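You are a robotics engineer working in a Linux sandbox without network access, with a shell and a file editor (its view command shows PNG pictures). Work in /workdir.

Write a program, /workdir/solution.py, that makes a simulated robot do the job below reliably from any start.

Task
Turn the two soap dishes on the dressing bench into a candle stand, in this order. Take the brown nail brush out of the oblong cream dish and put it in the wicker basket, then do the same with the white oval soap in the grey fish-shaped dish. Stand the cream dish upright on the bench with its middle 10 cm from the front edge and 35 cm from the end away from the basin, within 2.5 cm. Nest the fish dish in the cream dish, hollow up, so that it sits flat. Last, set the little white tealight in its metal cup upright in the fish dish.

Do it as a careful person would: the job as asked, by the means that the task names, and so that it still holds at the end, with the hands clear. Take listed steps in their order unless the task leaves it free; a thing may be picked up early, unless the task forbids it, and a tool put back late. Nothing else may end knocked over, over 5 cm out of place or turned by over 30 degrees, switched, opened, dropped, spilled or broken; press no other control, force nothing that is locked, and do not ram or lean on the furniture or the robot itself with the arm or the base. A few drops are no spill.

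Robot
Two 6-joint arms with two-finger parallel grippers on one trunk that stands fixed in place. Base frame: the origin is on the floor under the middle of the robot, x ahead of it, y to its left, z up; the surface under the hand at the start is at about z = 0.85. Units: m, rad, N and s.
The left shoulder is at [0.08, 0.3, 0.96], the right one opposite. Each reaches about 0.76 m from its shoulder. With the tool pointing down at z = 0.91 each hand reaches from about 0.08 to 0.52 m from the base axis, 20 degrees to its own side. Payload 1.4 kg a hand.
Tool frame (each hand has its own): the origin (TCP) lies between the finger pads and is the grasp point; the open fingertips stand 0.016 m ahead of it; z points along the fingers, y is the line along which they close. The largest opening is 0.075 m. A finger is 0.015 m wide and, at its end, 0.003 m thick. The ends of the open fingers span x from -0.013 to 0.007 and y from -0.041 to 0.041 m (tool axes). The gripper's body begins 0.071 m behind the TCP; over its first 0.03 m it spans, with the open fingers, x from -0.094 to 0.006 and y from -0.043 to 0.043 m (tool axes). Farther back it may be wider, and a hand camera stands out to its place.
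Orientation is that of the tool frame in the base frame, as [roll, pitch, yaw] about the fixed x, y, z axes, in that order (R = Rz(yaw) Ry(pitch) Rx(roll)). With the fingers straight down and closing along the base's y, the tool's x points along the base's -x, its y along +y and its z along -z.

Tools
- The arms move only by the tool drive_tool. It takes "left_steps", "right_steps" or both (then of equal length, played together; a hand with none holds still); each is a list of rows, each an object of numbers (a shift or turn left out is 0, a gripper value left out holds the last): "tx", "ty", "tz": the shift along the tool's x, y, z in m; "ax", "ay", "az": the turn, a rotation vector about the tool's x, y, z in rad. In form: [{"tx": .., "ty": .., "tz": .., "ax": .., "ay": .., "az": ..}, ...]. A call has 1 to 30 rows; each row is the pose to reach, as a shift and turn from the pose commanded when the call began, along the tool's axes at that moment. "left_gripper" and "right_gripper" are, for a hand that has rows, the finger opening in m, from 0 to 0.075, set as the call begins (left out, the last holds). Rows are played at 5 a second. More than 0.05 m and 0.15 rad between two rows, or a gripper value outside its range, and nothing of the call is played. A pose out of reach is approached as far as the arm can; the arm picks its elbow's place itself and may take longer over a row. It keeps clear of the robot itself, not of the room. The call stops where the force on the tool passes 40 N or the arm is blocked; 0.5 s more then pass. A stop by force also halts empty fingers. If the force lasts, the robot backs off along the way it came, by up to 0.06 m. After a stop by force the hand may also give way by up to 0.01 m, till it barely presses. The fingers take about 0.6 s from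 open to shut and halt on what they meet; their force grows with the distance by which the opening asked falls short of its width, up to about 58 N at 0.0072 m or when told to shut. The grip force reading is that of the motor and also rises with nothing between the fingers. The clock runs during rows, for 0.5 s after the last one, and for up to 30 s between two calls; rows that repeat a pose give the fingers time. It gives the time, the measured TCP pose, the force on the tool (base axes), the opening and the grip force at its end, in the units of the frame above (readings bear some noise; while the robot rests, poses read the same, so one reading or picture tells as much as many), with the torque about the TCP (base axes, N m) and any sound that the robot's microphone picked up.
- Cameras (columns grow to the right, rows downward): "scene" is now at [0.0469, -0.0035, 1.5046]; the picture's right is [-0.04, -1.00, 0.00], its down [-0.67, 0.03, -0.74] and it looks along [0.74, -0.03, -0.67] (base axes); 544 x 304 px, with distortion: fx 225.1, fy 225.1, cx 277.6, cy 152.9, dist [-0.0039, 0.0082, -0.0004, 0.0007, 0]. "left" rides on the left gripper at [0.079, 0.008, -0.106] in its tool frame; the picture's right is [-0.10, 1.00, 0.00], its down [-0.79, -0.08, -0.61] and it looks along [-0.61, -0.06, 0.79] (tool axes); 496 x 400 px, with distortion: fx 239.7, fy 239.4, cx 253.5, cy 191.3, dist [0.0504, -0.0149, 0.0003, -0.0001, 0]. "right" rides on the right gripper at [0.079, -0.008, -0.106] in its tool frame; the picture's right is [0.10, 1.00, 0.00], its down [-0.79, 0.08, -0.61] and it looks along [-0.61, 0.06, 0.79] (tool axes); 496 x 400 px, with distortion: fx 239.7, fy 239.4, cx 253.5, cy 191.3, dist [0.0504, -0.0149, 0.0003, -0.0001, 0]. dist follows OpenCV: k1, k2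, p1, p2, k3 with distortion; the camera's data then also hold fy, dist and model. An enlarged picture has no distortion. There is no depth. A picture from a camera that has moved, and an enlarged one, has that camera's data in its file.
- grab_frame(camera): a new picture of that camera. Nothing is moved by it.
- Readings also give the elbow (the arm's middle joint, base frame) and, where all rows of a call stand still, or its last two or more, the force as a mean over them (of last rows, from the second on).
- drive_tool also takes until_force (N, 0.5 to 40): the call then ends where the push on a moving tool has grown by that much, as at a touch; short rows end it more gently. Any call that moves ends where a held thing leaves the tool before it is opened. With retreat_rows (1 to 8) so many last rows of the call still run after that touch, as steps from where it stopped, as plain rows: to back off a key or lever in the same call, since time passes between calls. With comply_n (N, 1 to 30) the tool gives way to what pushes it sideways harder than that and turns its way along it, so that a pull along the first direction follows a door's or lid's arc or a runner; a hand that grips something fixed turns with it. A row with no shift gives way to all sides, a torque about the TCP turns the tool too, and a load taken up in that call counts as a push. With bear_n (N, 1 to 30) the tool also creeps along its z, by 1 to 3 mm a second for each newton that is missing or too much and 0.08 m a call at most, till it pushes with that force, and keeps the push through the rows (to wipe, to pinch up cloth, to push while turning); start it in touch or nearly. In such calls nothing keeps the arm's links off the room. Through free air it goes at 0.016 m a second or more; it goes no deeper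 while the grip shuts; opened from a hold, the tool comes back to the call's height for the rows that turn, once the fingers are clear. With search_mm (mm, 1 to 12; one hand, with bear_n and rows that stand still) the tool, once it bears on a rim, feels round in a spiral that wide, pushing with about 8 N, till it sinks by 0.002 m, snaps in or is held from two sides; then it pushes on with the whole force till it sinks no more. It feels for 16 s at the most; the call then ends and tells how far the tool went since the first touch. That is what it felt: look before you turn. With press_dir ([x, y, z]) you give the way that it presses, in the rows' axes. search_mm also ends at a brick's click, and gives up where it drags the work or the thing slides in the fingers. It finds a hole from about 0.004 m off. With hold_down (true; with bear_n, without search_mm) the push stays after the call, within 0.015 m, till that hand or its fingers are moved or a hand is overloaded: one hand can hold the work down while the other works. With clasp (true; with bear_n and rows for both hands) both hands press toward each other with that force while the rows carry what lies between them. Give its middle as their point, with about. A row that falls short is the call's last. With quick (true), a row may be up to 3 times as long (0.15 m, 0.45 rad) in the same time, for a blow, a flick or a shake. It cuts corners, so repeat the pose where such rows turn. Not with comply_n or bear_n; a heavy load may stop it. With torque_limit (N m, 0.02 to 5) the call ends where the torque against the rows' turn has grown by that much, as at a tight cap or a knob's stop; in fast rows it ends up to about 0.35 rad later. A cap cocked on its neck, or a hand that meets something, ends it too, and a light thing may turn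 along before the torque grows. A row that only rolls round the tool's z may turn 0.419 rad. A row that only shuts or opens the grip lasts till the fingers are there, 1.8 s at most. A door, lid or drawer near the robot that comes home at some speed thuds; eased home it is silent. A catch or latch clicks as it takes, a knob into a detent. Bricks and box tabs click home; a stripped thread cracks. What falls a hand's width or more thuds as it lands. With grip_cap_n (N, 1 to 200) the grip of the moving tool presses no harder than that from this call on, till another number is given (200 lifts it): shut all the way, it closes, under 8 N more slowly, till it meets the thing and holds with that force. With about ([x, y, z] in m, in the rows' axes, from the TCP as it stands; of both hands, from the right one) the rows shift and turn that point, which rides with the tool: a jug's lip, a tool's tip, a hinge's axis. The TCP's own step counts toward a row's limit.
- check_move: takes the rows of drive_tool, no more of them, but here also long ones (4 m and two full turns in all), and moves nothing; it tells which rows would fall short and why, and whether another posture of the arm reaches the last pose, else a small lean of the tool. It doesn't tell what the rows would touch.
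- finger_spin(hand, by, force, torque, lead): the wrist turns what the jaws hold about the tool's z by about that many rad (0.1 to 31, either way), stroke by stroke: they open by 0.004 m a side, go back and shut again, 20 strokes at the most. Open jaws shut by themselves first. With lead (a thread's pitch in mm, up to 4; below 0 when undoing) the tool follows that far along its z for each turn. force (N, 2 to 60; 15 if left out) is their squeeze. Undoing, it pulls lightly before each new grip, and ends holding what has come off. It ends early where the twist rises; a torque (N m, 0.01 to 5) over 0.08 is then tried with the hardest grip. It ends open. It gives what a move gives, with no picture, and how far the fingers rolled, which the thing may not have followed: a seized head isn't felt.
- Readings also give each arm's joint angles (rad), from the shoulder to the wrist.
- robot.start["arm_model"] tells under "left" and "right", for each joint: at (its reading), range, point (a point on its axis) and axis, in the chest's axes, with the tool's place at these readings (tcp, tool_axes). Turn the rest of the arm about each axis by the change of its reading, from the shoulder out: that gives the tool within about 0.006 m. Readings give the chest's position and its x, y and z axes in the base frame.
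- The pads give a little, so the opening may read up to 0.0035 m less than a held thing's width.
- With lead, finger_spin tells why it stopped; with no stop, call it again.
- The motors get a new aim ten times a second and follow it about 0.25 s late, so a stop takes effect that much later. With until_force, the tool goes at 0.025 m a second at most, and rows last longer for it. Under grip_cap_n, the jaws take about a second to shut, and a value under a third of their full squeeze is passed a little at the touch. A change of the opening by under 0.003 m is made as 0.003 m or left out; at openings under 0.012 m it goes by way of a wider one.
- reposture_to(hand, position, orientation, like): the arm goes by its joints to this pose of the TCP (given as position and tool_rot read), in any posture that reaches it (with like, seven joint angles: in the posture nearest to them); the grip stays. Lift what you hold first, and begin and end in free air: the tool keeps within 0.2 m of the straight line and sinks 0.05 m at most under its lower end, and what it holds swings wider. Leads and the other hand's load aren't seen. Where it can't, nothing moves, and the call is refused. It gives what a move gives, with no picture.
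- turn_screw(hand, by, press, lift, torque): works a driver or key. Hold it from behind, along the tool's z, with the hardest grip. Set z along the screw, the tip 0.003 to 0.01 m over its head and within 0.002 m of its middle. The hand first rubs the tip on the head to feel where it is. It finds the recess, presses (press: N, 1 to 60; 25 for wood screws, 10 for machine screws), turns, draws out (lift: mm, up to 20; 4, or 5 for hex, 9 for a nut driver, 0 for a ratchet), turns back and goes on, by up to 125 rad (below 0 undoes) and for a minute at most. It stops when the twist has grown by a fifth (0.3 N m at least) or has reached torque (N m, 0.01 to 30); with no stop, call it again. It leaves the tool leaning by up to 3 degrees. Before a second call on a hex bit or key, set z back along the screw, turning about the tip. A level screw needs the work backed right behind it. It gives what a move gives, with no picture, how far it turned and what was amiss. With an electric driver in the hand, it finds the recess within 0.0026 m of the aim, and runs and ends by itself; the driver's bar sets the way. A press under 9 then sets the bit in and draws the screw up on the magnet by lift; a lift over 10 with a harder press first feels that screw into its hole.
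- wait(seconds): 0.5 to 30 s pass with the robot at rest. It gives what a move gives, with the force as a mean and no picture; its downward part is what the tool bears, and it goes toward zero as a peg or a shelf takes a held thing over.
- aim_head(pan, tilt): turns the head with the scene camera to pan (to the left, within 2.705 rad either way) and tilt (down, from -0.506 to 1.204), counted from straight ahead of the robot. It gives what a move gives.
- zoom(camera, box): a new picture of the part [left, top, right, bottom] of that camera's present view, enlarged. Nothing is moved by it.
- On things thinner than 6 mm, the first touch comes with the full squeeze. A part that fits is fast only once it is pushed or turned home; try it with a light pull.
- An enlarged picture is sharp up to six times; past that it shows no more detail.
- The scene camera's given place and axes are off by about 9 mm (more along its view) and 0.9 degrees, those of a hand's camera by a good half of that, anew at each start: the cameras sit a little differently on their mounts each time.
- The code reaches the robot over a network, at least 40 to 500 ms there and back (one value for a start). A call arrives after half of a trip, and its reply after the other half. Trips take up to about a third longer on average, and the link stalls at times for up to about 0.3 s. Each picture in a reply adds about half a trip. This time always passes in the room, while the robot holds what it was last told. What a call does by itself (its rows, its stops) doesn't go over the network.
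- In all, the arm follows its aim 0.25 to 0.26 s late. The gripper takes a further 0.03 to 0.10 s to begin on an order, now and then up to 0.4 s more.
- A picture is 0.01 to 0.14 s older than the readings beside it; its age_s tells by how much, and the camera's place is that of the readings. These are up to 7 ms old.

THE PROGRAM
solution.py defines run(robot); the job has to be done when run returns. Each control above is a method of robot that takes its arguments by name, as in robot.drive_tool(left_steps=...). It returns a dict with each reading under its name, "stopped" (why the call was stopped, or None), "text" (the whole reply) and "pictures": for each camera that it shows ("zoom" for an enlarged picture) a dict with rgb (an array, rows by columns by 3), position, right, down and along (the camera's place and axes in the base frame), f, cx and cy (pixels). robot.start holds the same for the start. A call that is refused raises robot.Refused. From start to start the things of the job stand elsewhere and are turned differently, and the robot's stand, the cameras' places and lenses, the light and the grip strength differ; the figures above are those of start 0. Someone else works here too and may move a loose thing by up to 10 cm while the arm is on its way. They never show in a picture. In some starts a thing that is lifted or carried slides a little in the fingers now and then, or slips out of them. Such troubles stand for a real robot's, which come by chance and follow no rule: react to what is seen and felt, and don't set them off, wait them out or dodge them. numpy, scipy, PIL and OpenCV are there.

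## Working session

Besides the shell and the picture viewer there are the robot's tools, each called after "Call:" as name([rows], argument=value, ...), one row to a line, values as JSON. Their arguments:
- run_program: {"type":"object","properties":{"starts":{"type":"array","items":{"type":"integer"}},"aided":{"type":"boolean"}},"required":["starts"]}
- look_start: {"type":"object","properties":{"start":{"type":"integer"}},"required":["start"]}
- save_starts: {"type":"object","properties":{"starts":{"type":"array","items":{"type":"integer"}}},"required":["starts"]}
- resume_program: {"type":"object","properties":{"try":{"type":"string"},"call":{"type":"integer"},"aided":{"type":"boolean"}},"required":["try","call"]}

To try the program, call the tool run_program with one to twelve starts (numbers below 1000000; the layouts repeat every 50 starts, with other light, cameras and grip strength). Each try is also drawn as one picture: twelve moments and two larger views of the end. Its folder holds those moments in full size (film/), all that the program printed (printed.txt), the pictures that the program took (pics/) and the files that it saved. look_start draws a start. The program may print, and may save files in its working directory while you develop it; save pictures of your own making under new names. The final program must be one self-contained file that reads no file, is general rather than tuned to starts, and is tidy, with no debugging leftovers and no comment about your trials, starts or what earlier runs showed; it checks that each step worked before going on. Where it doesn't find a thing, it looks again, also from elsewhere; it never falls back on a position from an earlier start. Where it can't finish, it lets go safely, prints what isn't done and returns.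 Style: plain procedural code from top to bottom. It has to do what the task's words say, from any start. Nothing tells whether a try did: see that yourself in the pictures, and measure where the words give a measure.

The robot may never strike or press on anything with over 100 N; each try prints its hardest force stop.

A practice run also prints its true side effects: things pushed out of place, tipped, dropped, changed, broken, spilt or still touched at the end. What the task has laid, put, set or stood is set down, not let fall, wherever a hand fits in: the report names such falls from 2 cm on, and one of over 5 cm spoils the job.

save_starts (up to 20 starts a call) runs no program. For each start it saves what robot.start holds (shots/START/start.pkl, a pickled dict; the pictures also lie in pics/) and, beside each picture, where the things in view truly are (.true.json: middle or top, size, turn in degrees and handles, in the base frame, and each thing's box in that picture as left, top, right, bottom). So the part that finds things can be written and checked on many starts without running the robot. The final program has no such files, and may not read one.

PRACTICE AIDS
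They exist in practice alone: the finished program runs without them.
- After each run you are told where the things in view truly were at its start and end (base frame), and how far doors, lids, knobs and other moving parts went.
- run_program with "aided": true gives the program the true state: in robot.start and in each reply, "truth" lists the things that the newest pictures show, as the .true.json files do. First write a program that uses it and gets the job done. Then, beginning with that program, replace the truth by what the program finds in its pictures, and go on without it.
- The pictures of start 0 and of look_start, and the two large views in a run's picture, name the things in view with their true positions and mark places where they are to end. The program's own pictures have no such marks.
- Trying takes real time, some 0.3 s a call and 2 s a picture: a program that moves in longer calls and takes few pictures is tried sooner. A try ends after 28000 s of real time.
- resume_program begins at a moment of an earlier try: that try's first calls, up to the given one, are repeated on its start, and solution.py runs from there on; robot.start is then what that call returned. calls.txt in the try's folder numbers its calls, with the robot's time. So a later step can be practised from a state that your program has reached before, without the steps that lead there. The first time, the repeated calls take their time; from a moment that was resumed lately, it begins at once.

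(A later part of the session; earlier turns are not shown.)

```bash
cd /workdir && cat p2.py
```

```text
# ---------------------------------------------------------------- the arms

SHOULDER = np.array([0.06, 0.3, 0.96])
UPPER_ARM, FOREARM, ELBOW_BEND = 0.264, np.hypot(0.06, 0.245), np.arctan2(0.06, 0.245)
JOINT_POINTS = np.array([[0, 0, 0], [0.02, 0, 0], [0.02, 0, 0.264], [-0.04, 0, 0.509], [-0.04, 0, 0.5829], [-0.04, 0, 0.5829]])
JOINT_LOW = np.array([-2.5, -1.5, 0.5, -1.52, 0.08, -2.03])
JOINT_HIGH = np.array([2.5, 2.0, 3.0, 1.52, 3.06, 2.03])
HEAD = np.array([0.04, 0.0, 1.49])
FULL_OPENING = 0.075
FIRST_DOUBT = np.diag(np.repeat([0.03, 0.03, 0.012, 0.016, 0.005], 3) ** 2)


def tool_pose(position, heading, tilt, roll=0.0):
    """A tool that points down, leaned by tilt toward heading, and rolled about its fingers. Takes arrays too."""
    angles = np.stack(np.broadcast_arrays(heading, np.pi - tilt, roll), -1)
    pose = np.tile(np.eye(4), angles.shape[:-1] + (1, 1))
    pose[..., :3, :3] = Rotation.from_euler('ZYZ', angles).as_matrix()
    pose[..., :3, 3] = position
    return pose


def forward(side, joints):
    axes = np.array([[0, 0, -side], [0, 1, 0], [0, 1, 0], [0, 1, 0], [-side, 0, 0], [0, 0, -side]])
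    pose = frame(SHOULDER * [1, side, 1])
    for point, rotation in zip(JOINT_POINTS, turn(axes * (joints - [0, 0, 0, 0, np.pi / 2, 0])[:, None])):
        pose = pose @ frame(point - rotation @ point, rotation)
    return pose @ frame((0.004, 0, 0.7493))


def backward(side, pose):
    """Joint angles for one pose or a stack of them, and by how much each lies within the arm's stretch."""
    axes = pose[..., :3, :3]
    wrist = pose[..., :3, 3] - 0.044 * axes[..., 0] - 0.1664 * axes[..., 2] - SHOULDER * [1, side, 1]
    heading = np.arctan2(wrist[..., 1], wrist[..., 0])
    cos, sin = np.cos(heading)[..., None], np.sin(heading)[..., None]
    ahead, aside = cos * axes[..., 0, :] + sin * axes[..., 1, :], cos * axes[..., 1, :] - sin * axes[..., 0, :]
    pitch = np.arctan2(ahead[..., 2], axes[..., 2, 2]) % (2 * np.pi)
    out = np.hypot(wrist[..., 0], wrist[..., 1]) - 0.02 - 0.0739 * np.sin(pitch)
    up = wrist[..., 2] - 0.0739 * np.cos(pitch)
    span = np.hypot(out, up)
    bend = np.arccos(np.clip((span ** 2 - UPPER_ARM ** 2 - FOREARM ** 2) / (2 * UPPER_ARM * FOREARM), -1, 1))
    shoulder = np.arctan2(out, up) - np.arctan2(FOREARM * np.sin(bend), UPPER_ARM + FOREARM * np.cos(bend))
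    joints = np.stack([-side * heading, shoulder, bend + ELBOW_BEND, pitch - shoulder - bend - ELBOW_BEND,
                       np.pi / 2 + side * np.arcsin(np.clip(aside[..., 2], -1, 1)),
                       -side * np.arctan2(aside[..., 0], aside[..., 1])], -1)
    return joints, UPPER_ARM + FOREARM - span


def new_arm(name, reading):
    """An arm's state. Its error holds what the hand camera has shown to be wrong with the readings: six joint
    offsets, a shift and turn of the arm against the head camera's picture of the room, and a shift of the tool."""
    arm = dict(name=name, side=1 if name == 'left' else -1, error=np.zeros(15), spread=FIRST_DOUBT, held=None)
    take_reading(arm, reading)
    arm['aim'] = joints_now(arm)
    arm['mount'] = arm['given mount'] = inv(arm['read']) @ make_view(reading['pictures'][name])['pose']
    return arm


def take_reading(arm, reading):
    name = arm['name']
    arm['read'] = frame(reading[name + '_position'], Rotation.from_euler('xyz', reading[name + '_tool_rot']).as_matrix())
    arm['opening'] = reading[name + '_grip_width']


def room_shift(error):
    return nudge(frame(HEAD), error[6:12]) @ frame(-HEAD)


def true_pose(arm, joints, error=None):
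    error = arm['error'] if error is None else error
    return room_shift(error) @ forward(arm['side'], joints + error[:6]) @ frame(error[12:])


def joints_now(arm):
    return backward(arm['side'], arm['read'])[0]


def where(arm):
    return true_pose(arm, joints_now(arm))


def joints_for(arm, pose):
    """The joint readings that put the tool truly at these poses, and the reach to spare (below 0: out of reach)."""
    joints, spare = backward(arm['side'], inv(room_shift(arm['error'])) @ pose @ frame(-arm['error'][12:]))
    joints = joints - arm['error'][:6]
    room = np.minimum(joints - JOINT_LOW, JOINT_HIGH - joints)
    room[..., 2] = np.where(spare > 0.001, room[..., 2] * 0.7, spare * 10 - 0.1)
    return joints, room.min(-1) * 0.1


def drive(robot, arm, aims, **options):
    """Play aims for the joints, one a row. Gives False where the robot stopped short."""
    aims = np.clip(aims, JOINT_LOW - 0.035, JOINT_HIGH + 0.035)
    for part in np.split(aims, range(30, len(aims), 30)):
        rows = []
        for aim in part:
            relative = inv(forward(arm['side'], arm['aim'])) @ forward(arm['side'], aim)
            rows.append(dict(zip(('tx', 'ty', 'tz', 'ax', 'ay', 'az'), map(float, step_between(np.eye(4), relative)))))
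        try:
            reply = robot.drive_tool(**{arm['name'] + '_steps': rows}, **options)
        except robot.Refused:
            return False
        take_reading(arm, reply)
        if reply['stopped'] or 'out of reach' in reply['text']:
            arm['aim'] = joints_now(arm)
            return False
        arm['aim'] = part[-1]
    return True


def follow(robot, arm, path, speed=0.15, keep_lag=False, **options):
    """Move smoothly through closely spaced joint readings, easing in and out.
    With keep_lag the aim stays as far ahead of the joints as friction and load have it now."""
    path = np.array([joints_now(arm)] + list(path))
    poses = [forward(arm['side'], joints) for joints in path]
    steps = np.array([step_between(a, b) for a, b in zip(poses, poses[1:])])
    rows = np.maximum(np.linalg.norm(steps[:, :3], axis=1) / (0.2 * speed), np.linalg.norm(steps[:, 3:], axis=1) / 0.11)
    rows = np.r_[0, np.cumsum(rows + 1e-6)]
    shares = np.linspace(0, 1, int(1.2 * rows[-1]) + 3)[1:]
    shares = np.r_[shares - 0.2 * np.sin(2 * np.pi * shares) / (2 * np.pi), 1, 1]
    aims = np.stack([np.interp(shares * rows[-1], rows, joint) for joint in path.T], 1)
    return drive(robot, arm, aims + np.outer(1 - shares * (not keep_lag), arm['aim'] - path[0]), **options)


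def glide(robot, arm, pose, speed=0.04, **options):
    """A short, straight move to a true pose."""
    start = where(arm)
    step = step_between(start, pose)
    shares = np.linspace(0, 1, 3 + int(np.abs(step / np.repeat([0.015, 0.1], 3)).max()))[1:]
    joints = joints_for(arm, np.array([nudge(start, share * step) for share in shares]))[0]
    return follow(robot, arm, np.clip(joints, JOINT_LOW - 0.01, JOINT_HIGH + 0.01), speed, True, **options)


def corrected_aim(arm, pose):
    """The joints' aim with most of what the tool misses a pose by added. Turns that would nearly cancel out
    are left out, since one sticking joint would throw the tool far off."""
    joints, scale = joints_now(arm), np.repeat([0.001, 0.015], 3)
    slopes = slopes_of(lambda angles: true_pose(arm, angles), joints) / scale[:, None]
    step = np.linalg.solve(slopes.T @ slopes + np.eye(6) / 0.012 ** 2, slopes.T @ (step_between(where(arm), pose) / scale))
    return joints + np.clip(arm['aim'] - joints + step, -0.045, 0.045)


def settle(robot, arm, pose):
    """Make up for the joints' friction till the tool is at a pose."""
    for _ in range(4):
        if np.linalg.norm(step_between(where(arm), pose)[:3] * [1, 1, 0.7]) < 0.0018:
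            break
        if not drive(robot, arm, [corrected_aim(arm, pose)] * 3):
            return False
    return True


def dab(robot, arm, pose):
    """Go up a little and come down again, aiming at a pose. The same way down leaves the same lag in the joints."""
    up = joints_for(arm, nudge(where(arm), [0, 0, 0.014, 0, 0, 0]))[0] - joints_now(arm)
    aims = corrected_aim(arm, pose) + np.outer([0.7, 1, 1, 0.8, 0.57, 0.36, 0.14, 0, 0, 0], up)
    return drive(robot, arm, np.r_[[arm['aim'] + 0.35 * up], aims])


def set_fingers(robot, arm, opening, squeeze=200):
    return drive(robot, arm, [arm['aim']] * 3, grip_cap_n=squeeze, **{arm['name'] + '_gripper': float(opening)})
```

```bash
cd /workdir && cat p3.py && cat dev.py && cat sl.sh mk.sh e2.py
```

```text
# ---------------------------------------------------------------- keeping clear

# Things as obstacles: offset along x, half length, half width and corner radius of the top, its height,
# half the wall's thickness, and the slope of the wall's inner side (None for a solid thing).
SOLIDS = dict(basket=[(0, 0.143, 0.100, 0.028, 0.096, 0.005, 0.17)],
              cream=[(0, 0.061, 0.0435, 0.024, 0.0225, 0.0015, 0.4)],
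              fish=[(0, 0.064, 0.043, 0.043, 0.0275, 0.0015, 0.6), (-0.077, 0.013, 0.024, 0.005, 0.026, 0, None)],
              brush=[(0, 0.048, 0.021, 0.004, 0.027, 0, None)],
              soap=[(0, 0.032, 0.023, 0.023, 0.033, 0, None)],
              tealight=[(0, 0.019, 0.019, 0.019, 0.017, 0, None)],
              warmer=[(0, 0.3, 0.3, 0.01, 0.4, 0, None)])
MIDDLE_HEIGHT = dict(brush=0.0135, soap=0.0165, cream=0.012, fish=0.015, tealight=0.008)


def dotted(paths, spacing=0.012):
    dots = []
    for path in map(np.array, paths):
        for a, b in zip(path, path[1:]):
            dots += list(np.linspace(a, b, 2 + int(np.linalg.norm(b - a) / spacing)))
    return np.unique(np.round(dots, 4), axis=0)


def hand_points(opening):
    """Points along the edges of the fingers, the gripper's body, its camera and the wrist, in the tool frame."""
    depth, thickness = (0.016, 0, -0.026, -0.05, -0.066), np.array([0.003, 0.007, 0.017, 0.027, 0.027])
    paths = [np.c_[edge, side * (opening / 2 + thickness), depth] for side in (-1, 1)
             for edge in ((0.005, 0.006, 0.007, 0.007, 0.007), (-0.006, -0.02, -0.036, -0.088, -0.094))]
    paths += [[(0.007, -0.045, z), (0.007, 0.045, z), (-0.094, 0.045, z), (-0.094, -0.045, z), (0.007, -0.045, z)]
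              for z in (-0.072,)]
    paths += [[(0.03 * np.cos(a) - 0.044, 0.03 * np.sin(a), z) for z in (-0.1, -0.17)] for a in (-1, 0, 1, np.pi)]
    paths += [[(-0.01, 0, -0.106), (0.07, 0, -0.104)]]
    paths += [[(x, -0.018, z), (x, 0.018, z)] for x, z in ((0.07, -0.106), (0.09, -0.099), (0.1, -0.122))]
    return dotted(paths)


def moving_points(arm):
    points = hand_points(arm['opening'])
    return np.r_[points, apply(arm['held'][1], body_points(arm['held'][0]))] if arm['held'] else points


def gaps(world, points, without=()):
    """For each obstacle, how near it the nearest point of each cloud comes (below 0: inside). Floors don't count."""
    places = dict(world, warmer=world['bench'] @ frame((0.29, 0.37, 0)))
    found = []
    for kind in SOLIDS:
        if kind not in places or kind in without:
            continue
        x, y, z = np.moveaxis(apply(inv(places[kind]).astype(np.float32), np.float32(points)), -1, 0)
        for offset, length, width, radius, height, wall, slope in SOLIDS[kind]:
            u, v, up = np.abs(x - offset) - length + radius, np.abs(y) - width + radius, z - height
            out = np.sqrt(np.maximum(u, 0) ** 2 + np.maximum(v, 0) ** 2) + np.minimum(np.maximum(u, v), 0) - radius
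            if slope is None:
                inside = np.maximum(up, out)
            else:
                inside = np.where(out * np.sin(slope) + up * np.cos(slope) < 0,
                                  up * np.sin(slope) - out * np.cos(slope), np.sqrt(out ** 2 + up ** 2))
            found.append(np.where(out < 0, inside, np.sqrt(out ** 2 + np.maximum(up, 0) ** 2)).min(-1) - wall)
    return np.array(found)


def dread(gap, scale):
    """A cost that is 1 at a gap of zero, fades as the gap grows and climbs steeply below zero."""
    return np.exp(-np.maximum(gap, 0) / scale) + 3 * np.maximum(-gap, 0) / scale


def pose_cost(arm, world, poses, points, without=(), scale=0.007):
    """How unwelcome tool poses are: near the arm's limits or its full stretch, or with the given points near an obstacle."""
    joints, spare = joints_for(arm, poses)
    cost = 0.6 * dread(spare, 0.005) + 0.4 * np.exp(-np.maximum(joints[:, 2] - JOINT_LOW[2], 0) / 0.25)
    near = cost < 2.4
    clouds = apply(poses[near], points)
    cost[near] += dread(gaps(world, clouds, without), scale).sum(0) + dread(clouds[..., 2].min(-1) - BENCH_Z, scale / 3)
    return np.where(near, cost, cost + 50)

# ---------------------------------------------------------------- ways through the air

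def raised(arm, pose, rise):
    """Joint readings for a pose lifted by rise, and leaned outward no more than the arm's reach needs."""
    outward = unit(pose[:2, 3] - SHOULDER[:2] * [1, arm['side']])
    poses = np.tile(nudge(pose, [0, 0, rise, 0, 0, 0]), (70, 1, 1))
    poses[:, :3, :3] = turn(np.arange(70)[:, None] * 0.01 * [outward[1], -outward[0], 0]) @ pose[:3, :3]
    joints, spare = joints_for(arm, poses)
    return np.clip(joints[np.minimum(spare, 0.001).argmax()], JOINT_LOW, JOINT_HIGH)


def room_along(arm, world, path, points):
    clouds = apply(np.array([true_pose(arm, joints) for joints in path]), points)
    return min(gaps(world, clouds).min(), clouds[..., 2].min() - BENCH_Z)


def route(arm, world, start, end):
    """Joint readings for the lowest way that goes straight up, across with room to spare, and straight down."""
    points, ways = moving_points(arm), []
    for level in min(start[2, 3], end[2, 3]) + np.arange(0, 0.2, 0.012):
        rises = [max(level - pose[2, 3], 0) for pose in (start, end)]
        across = np.linspace(raised(arm, start, rises[0]), raised(arm, end, rises[1]), 24)
        ways.append((room_along(arm, world, across, points), rises, across))
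        if ways[-1][0] > 0.028:
            break
    _, rises, across = max(ways, key=lambda way: way[0] - 0.03 * max(way[1]))
    up, down = ([raised(arm, pose, height) for height in np.arange(0, rise, 0.012)] for pose, rise in zip((start, end), rises))
    return up[1:] + list(across), down[::-1]


def travel(robot, arm, world, pose):
    across, down = route(arm, world, where(arm), pose)
    return follow(robot, arm, across) and (not down or follow(robot, arm, down, 0.1))

# ---------------------------------------------------------------- choosing grasps and places

# For each thing: the fingers' opening on the way in, its width between them, and how hard to squeeze it.
GRIPS = dict(brush=(0.062, 0.0356, 30), soap=(0.058, 0.046, 22), cream=(0.026, 0.003, 40), fish=(0.026, 0.003, 40),
             tealight=(0.066, 0.038, 10))
# Where a dish's long side is pinched: the middle of its rim (y, z), and the slope of its wall.
RIMS = dict(cream=(0.0434, 0.024, 0.31), fish=(0.043, 0.029, 0.35))


def grasps_of(kind, choices):
    """Tool poses in the thing's frame. A choice holds the heading, the tilt and a shift along the thing
    (for a dish, its sign tells which side is pinched)."""
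    heading, tilt, shift = choices[:, :3].T
    if SYMMETRY[kind]:
        heading = np.where(np.cos(heading) > 0, 0, np.pi)
    if kind in RIMS:
        y, z, slope = RIMS[kind]
        side = np.sign(shift)[:, None]
        poses = tool_pose(side * [0, y, 0] + [0, 0, z], heading, tilt)
        poses[:, :3, :3] = turn(side * [-slope, 0, 0]) @ poses[:, :3, :3]
        return poses @ frame((0.002, 0, -0.004))
    height, reach = dict(brush=(0.02, 0.012), soap=(0.0165, 0), tealight=(0.0105, 0))[kind]
    return tool_pose(np.outer(shift, [reach, 0, 0]) + [0, 0, height], heading, tilt) @ frame((0.002, 0, -0.008))


def place_ranges(goal):
    if goal[0] == 'basket':
        return [(-0.12, 0.12), (-0.08, 0.08), (0.002, 0.03), (-1.3, 1.3), (0, 1.25), (-2.0, 2.0)]
    return [(-np.pi, np.pi)]


def places_of(arm, world, kind, goal, in_hand, choices):
    """Tool poses that put a held thing at its goal, and what each costs. In the basket a choice holds the spot,
    the gap under the thing and the tool's angles; elsewhere the thing's turn about the vertical."""
    hand, support, seat = hand_points(GRIPS[kind][1] + 0.014), goal[0], world[goal[0]] @ goal[1]
    if support == 'basket':
        poses = tool_pose(np.zeros(3), *choices[:, 3:].T)
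        things = poses @ in_hand
        middles = apply(things, [[0, 0, MIDDLE_HEIGHT[kind]]])[:, 0]
        lowest = np.minimum(apply(things, body_points(kind))[..., 2].min(1), apply(poses, hand)[..., 2].min(1) - 0.003)
        poses[:, :3, 3] = apply(seat, choices[:, :3]) - np.c_[middles[:, :2], lowest]
        fall = choices[:, 2] + middles[:, 2] - lowest - MIDDLE_HEIGHT[kind]
        cost = 0.35 * (fall / 0.015) ** 2 + 10 * np.maximum(np.abs(choices[:, :2]) - [0.1, 0.06], 0).sum(1)
    else:
        angle, cost = choices[:, 0], np.zeros(len(choices))
        if kind in RIMS:
            angle = np.round(angle / np.pi) * np.pi + 0.25 * np.sin(2 * angle) * (support == 'bench')
            cost = 3 * np.sin(angle) ** 2
        things = np.tile(seat, (len(choices), 1, 1))
        things[:, :3, :3] = things[:, :3, :3] @ turn(np.outer(angle, [0, 0, 1]))
        poses = things @ inv(in_hand)
    passed = (kind,) if support in ('basket', 'bench') else (kind, 'cream', 'fish')
    cost += dread(gaps(world, apply(poses @ in_hand, body_points(kind)), passed), 0.007).sum(0)
    return poses, cost + pose_cost(arm, world, poses, hand, [kind]) + 0.2 * (1 + poses[:, 2, 2])


def choose_grasp(arm, world, kind, goal):
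    """The grasp, in the thing's frame, that suits both picking it up and putting it at its goal; and its cost."""
    hand = hand_points(GRIPS[kind][0])

    def cost(choices):
        grasps = grasps_of(kind, choices)
        total = pose_cost(arm, world, world[kind] @ grasps, hand, [kind]) + 0.3 * choices[:, 1] ** 2
        total += 0.05 * choices[:, 2] ** 2 * (kind == 'brush')
        fair = total < 20
        total[fair] += places_of(arm, world, kind, goal, inv(grasps[fair]), choices[fair, 3:])[1]
        return np.where(fair, total, total + 200)
    choice, least = cheapest(cost, scatter([(-np.pi, np.pi), (-0.5, 1.1), (-1, 1)] + place_ranges(goal), 12000), 60)
    return grasps_of(kind, choice[None])[0], least


def choose_place(arm, world, goal):
    """Where the held thing is to lie, in the frame of its support; and the cost."""
    kind, in_hand = arm['held']
    choice, least = cheapest(lambda choices: places_of(arm, world, kind, goal, in_hand, choices)[1],
                             scatter(place_ranges(goal), 8000 if goal[0] == 'basket' else 400), 50)
    return inv(world[goal[0]]) @ places_of(arm, world, kind, goal, in_hand, choice[None])[0][0] @ in_hand, least


def viewpoint(arm, world, targets, near):
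    """A tool pose close to another, from which the hand's camera has a good look at some points."""
    near_joints = joints_for(arm, near)[0]
    points, view = moving_points(arm), arm['view']
    free = cv2.blur(np.pad(view['free'][12:-12, 12:-12], 12), (15, 15))

    def cost(choices):
        poses = np.tile(near, (len(choices), 1, 1))
        poses[:, :3, 3] += choices[:, :3]
        poses[:, :3, :3] = turn(choices[:, 3:]) @ near[:3, :3]
        cameras = poses @ arm['mount']
        sight = cameras[:, :3, 3] - targets.mean(0)
        total = 3 * (1 - sample(free, project(view, targets, cameras)).mean(1)) + 2 * (1 - unit(sight)[:, 2])
        total += 0.5 * np.sum((joints_for(arm, poses)[0] - near_joints) ** 2, 1) + 5 * np.linalg.norm(choices[:, :3], axis=1)
        return total + 2 * pose_cost(arm, world, poses, np.r_[points, points[points[:, 2] > -0.01] + [0, 0, 0.015]], (), 0.012)
    choice, _ = cheapest(cost, scatter([(-0.1, 0.1), (-0.1, 0.1), (0.035, 0.12), (-0.6, 0.6), (-0.6, 0.6), (-0.5, 0.5)], 2000), 20)
    return nudge(near, choice)


# ================= development harness =================
import pickle as _pk, time as _tm, json as _js, traceback as _tb
_LOG=open('log.txt','w');_S=dict(n=0,clock=0,truth=None,views=0)
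np.set_printoptions(linewidth=250,suppress=True,precision=1)
_T0=_tm.time()
def _say(*a): print('[%d %.0f/%.0f]'%(_S['n'],_S['clock'],_tm.time()-_T0),*a,file=_LOG,flush=True)
_NAMES=dict(cream='soap dish',fish='fish soap dish',brush='worn nail brush',soap='guest soap',tealight='tealight',basket='guest basket')
def _truth():
    return {k:t for k,n in _NAMES.items() for t in (_S['truth'] or []) if t['name']==n and 'centre' in t}
def _tr(k):
    t=_truth().get(k);return '' if t is None else '%s true %s yaw %s tilt %s foot %s'%(k,t['centre'],t.get('yaw'),t.get('tilt'),t['foot_top_z'][0])
def _pz(T): return '(%.1f %.1f %.1f y%.0f l%.1f)'%(*(T[:3,3]*1000),np.degrees(yaw_of(T)),np.degrees(lean_of(T)))
class _R:
    def __init__(s,r): s.r=r;s.start=r.start;s.Refused=r.Refused
    def __getattr__(s,name):
        def call(**kw):
            try: rep=getattr(s.r,name)(**kw)
            except s.Refused as e: _say('!! refused',name,str(e)[:200]);raise
            _S['n']+=1;_S['clock']=rep.get('clock',_S['clock']);_S['rep']=rep
            if rep.get('truth') is not None and rep.get('pictures'): _S['truth']=rep['truth']
            extra=[l for l in rep['text'].split('\n') if ':' not in l or 'reach' in l or 'ound' in l or 'heard' in l] if name=='drive_tool' else []
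            if rep.get('stopped') or extra: _say('!!',name,rep.get('stopped'),extra)
            return rep
        return call
def _wrap(name,after):
    f=globals()[name]
    def g(*a,**k):
        r=f(*a,**k);after(r,*a,**k);return r
    globals()[name]=g
def _keep(tag,view,world,**k):
    _S['views']+=1;_pk.dump(dict(k,rgb=view['rgb'],f=view['f'],centre=view['centre'],pose=view['pose'],world=dict(world),truth=_S['truth'],n=_S['n']),open('v%03d_%s.pkl'%(_S['n'],tag),'wb'))
def _tall(): return ' | '.join('%s %s y%s t%s'%(k[:3],t['centre'],t.get('yaw'),t.get('tilt')) for k,t in _truth().items())
def _survey(r,robot,head,world,*a):
    _say('survey',' '.join(k[:3]+_pz(T).replace(' l0.0','') for k,T in world.items()));_keep('head',r,world);_S['head']=head;_state(world)
    if _truth(): _say('   ',_tall())
_ARMS=[]
_wrap('new_arm',lambda r,*a:_ARMS.append(r))
def _state(world): _pk.dump(dict(arms=[{k:(v if k!='view' else dict(v,rgb=None,maps=None)) for k,v in a.items()} for a in _ARMS],world=world,head=_S.get('head')),open('s%03d.pkl'%_S['n'],'wb'))
_look0=look
def look(robot,arm,world,*a,**k):
    T0=where(arm);w0=dict(world);h0=arm['held'];r=_look0(robot,arm,world,*a,**k)
    _say('look',arm['name'],'tcp',_pz(where(arm)),'corr',step_between(T0,where(arm))*np.repeat([1000,57.3],3),' '.join('%s %.2f/%.0f'%(k[:3],m,1000*np.linalg.norm(world[k][:3,3]-w0[k][:3,3])) for k,m in r.items() if m>0.05 and k in world and k in w0))
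    if arm['held']: _say('    held %.2f'%_S.get('loc',0),step_between(h0[1],arm['held'][1])*np.repeat([1000,57.3],3),_pz(where(arm)@arm['held'][1]),_tr(arm['held'][0]))
    _keep(arm['name'],dict(arm['view'],pose=where(arm)@arm['mount']),world,held=arm['held'],held0=h0,tool=where(arm),before=w0,tool0=T0,mount=arm['mount'],joints=joints_now(arm));_state(world);return r
def _loc(r,view,*a): _S['loc']=r[1];_S['locview']=view
_wrap('locate',_loc);_wrap('survey',_survey)
def _nest_truth():
    T={(t['name'],'top' in t):t for t in _S['truth'] or []};f,c,ff=T.get(('spa dish',True)),T.get(('soap dish',False)),T.get(('fish soap dish',False))
    return '' if not(f and c and ff) else 'true %s t%s y%s'%((np.array(f['top'])-c['centre'])*1000+[0,0,8],ff['tilt'],(ff['yaw']-c['yaw']+90)%180-90)
def _rel(world,F):
    d=F[:3,3]-world['cream'][:3,3];r=Rotation.from_matrix(F[:3,:3]).as_euler('xyz',degrees=True);r[2]=(r[2]-np.degrees(yaw_of(world['cream']))+90)%180-90
    return '%s %s'%(d*1000,r)
def _watch(r,robot,head,world,fish,slack):
    _say('  watch %.2f'%_S['loc'],r[1],'was',_rel(world,fish),'now',_rel(world,r[0]),_nest_truth());_keep('nest',_S['locview'],world,fish=r[0],fish0=fish,slack=slack)
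_wrap('watch_nest',_watch)
_wrap('find_again',lambda r,view,world,kind,region:_S.get('head') and _say('  find',kind,r,'%.2f'%_S['srch'],_pz(world[kind]) if r else ''))
def _srch(r,*a,**k): _S['srch']=r[0]
_wrap('search',_srch)
_wrap('calibrate_mount',lambda r,robot,arm:r or _say('mount failed'))
_wrap('choose_place',lambda r,arm,*a,**k:_say('  place','%.2f'%r[1],_pz(r[0])) if r[1]>3 else 0)
_wrap('come_down',lambda r,robot,arm,pose,*a,**k:_say('down',arm['name'],r,_pz(pose),'miss',step_between(pose,where(arm))*np.repeat([1000,57.3],3),'lag',step_between(arm['read'],forward(arm['side'],arm['aim']))[:3]*1000,'F',_S['rep'][arm['name']+'_ft_force']))
_wrap('set_fingers',lambda r,robot,arm,opening,*a,**k:opening==0 and _say('shut',arm['opening'],_S['rep'][arm['name']+'_gripper_force']))
_wrap('grip',lambda r,robot,arm,world,kind,*a,**k:_say('PICK',kind,r,arm['opening']))
_wrap('next_move',lambda r,*a:_say('MOVE',r[2],r[1]['name'],r[3][0],r[3][1][:2,3].tolist(),'%.2f'%r[0]))
_wrap('find_in_basket',lambda r,v,w,kind:_say('  inbasket',kind,r))
_wrap('seek',lambda r,robot,arms,w,kind,*a:_say('SEEK',kind,kind in w))
_wrap('release',lambda r,robot,arm,w:_say('RELEASE',arm['opening']))
_wrap('fit',lambda r,*a,**k:_S.update(fit=r[1]))
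_wrap('put_down',lambda r,robot,arm,*a,**k:arm['held'] and _say('PUT FAILED',arm['opening']))
_wrap('dab',lambda r,robot,arm,pose:_say('   dab',step_between(pose@arm['held'][1],where(arm)@arm['held'][1])*np.repeat([1000,57.3],3)))
_DR=[]
_drive0=drive
def drive(robot,arm,commands,**k):
    q0=joints_now(arm);c0=arm['aim'];r=_drive0(robot,arm,commands,**k)
    _DR.append(dict(n=_S['n'],name=arm['name'],q0=q0,c0=c0,cmd=np.array(commands),q=joints_now(arm),qr=_S['rep'][arm['name']+'_joint angles'],ok=r,held=arm['held'] and arm['held'][0],F=_S['rep'][arm['name']+'_ft_force'],k=k));return r
_run0=run
def run(robot):
    t=_tm.time()
    try: _run0(_R(robot))
    except Exception: _say(_tb.format_exc());print('CRASH')
    _pk.dump(_DR,open('drives.pkl','wb'));_say('end','%.0fs real'%(_tm.time()-t))
def _load(run,n):
    s=_pk.load(open('/workdir/runs/%s/s%03d.pkl'%(run,n),'rb'));_ARMS.extend(s['arms']);_S['head']=s['head'];_S['n']=n
    for a in s['arms']:
        if 'aim' not in a: a['aim']=backward(a['side'],a['command'])[0]
    return s['arms'],s['head'],s['world']
# usage: sl.sh run pattern [width]
grep -E "$2" runs/$1/log.txt | sed 's/^\[\([0-9]*\) [0-9]*\/[0-9]*\]/\1/; s/  */ /g; s/\[ /[/g' | cut -c1-${3:-170}
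cat p1.py p2.py p3.py p4.py > final.py; cat final.py dev.py > solution.py; python3 -m py_compile solution.py && python3 -m pyflakes final.py 2>/dev/null; true
def _run0(robot):
    arms,head,world=_load('017_start0',138);arm=arms[0]
    seat=choose_place(arm,world,GOALS['fish'])[0];grasp=inv(arm['held'][1])@frame((0,0,0),turn([0,-0.2,0]))
    print(tool_pose(np.zeros(3),0,0)@frame((0,0,0),turn([0,-0.2,0])))
    for i,shift in enumerate((-0.0004,-0.0004,-0.0008,0,-0.0004,-0.0012,0.0003)):
        if i and not grip(robot,arm,world,'fish',grasp): return
        _say('SHIFT',shift,np.degrees(joints_now(arm)))
        if not steer_into_nest(robot,arm,head,world,seat@frame((shift,0,0))): return
        release(robot,arm,world);measure_nest(robot,head,world)
```

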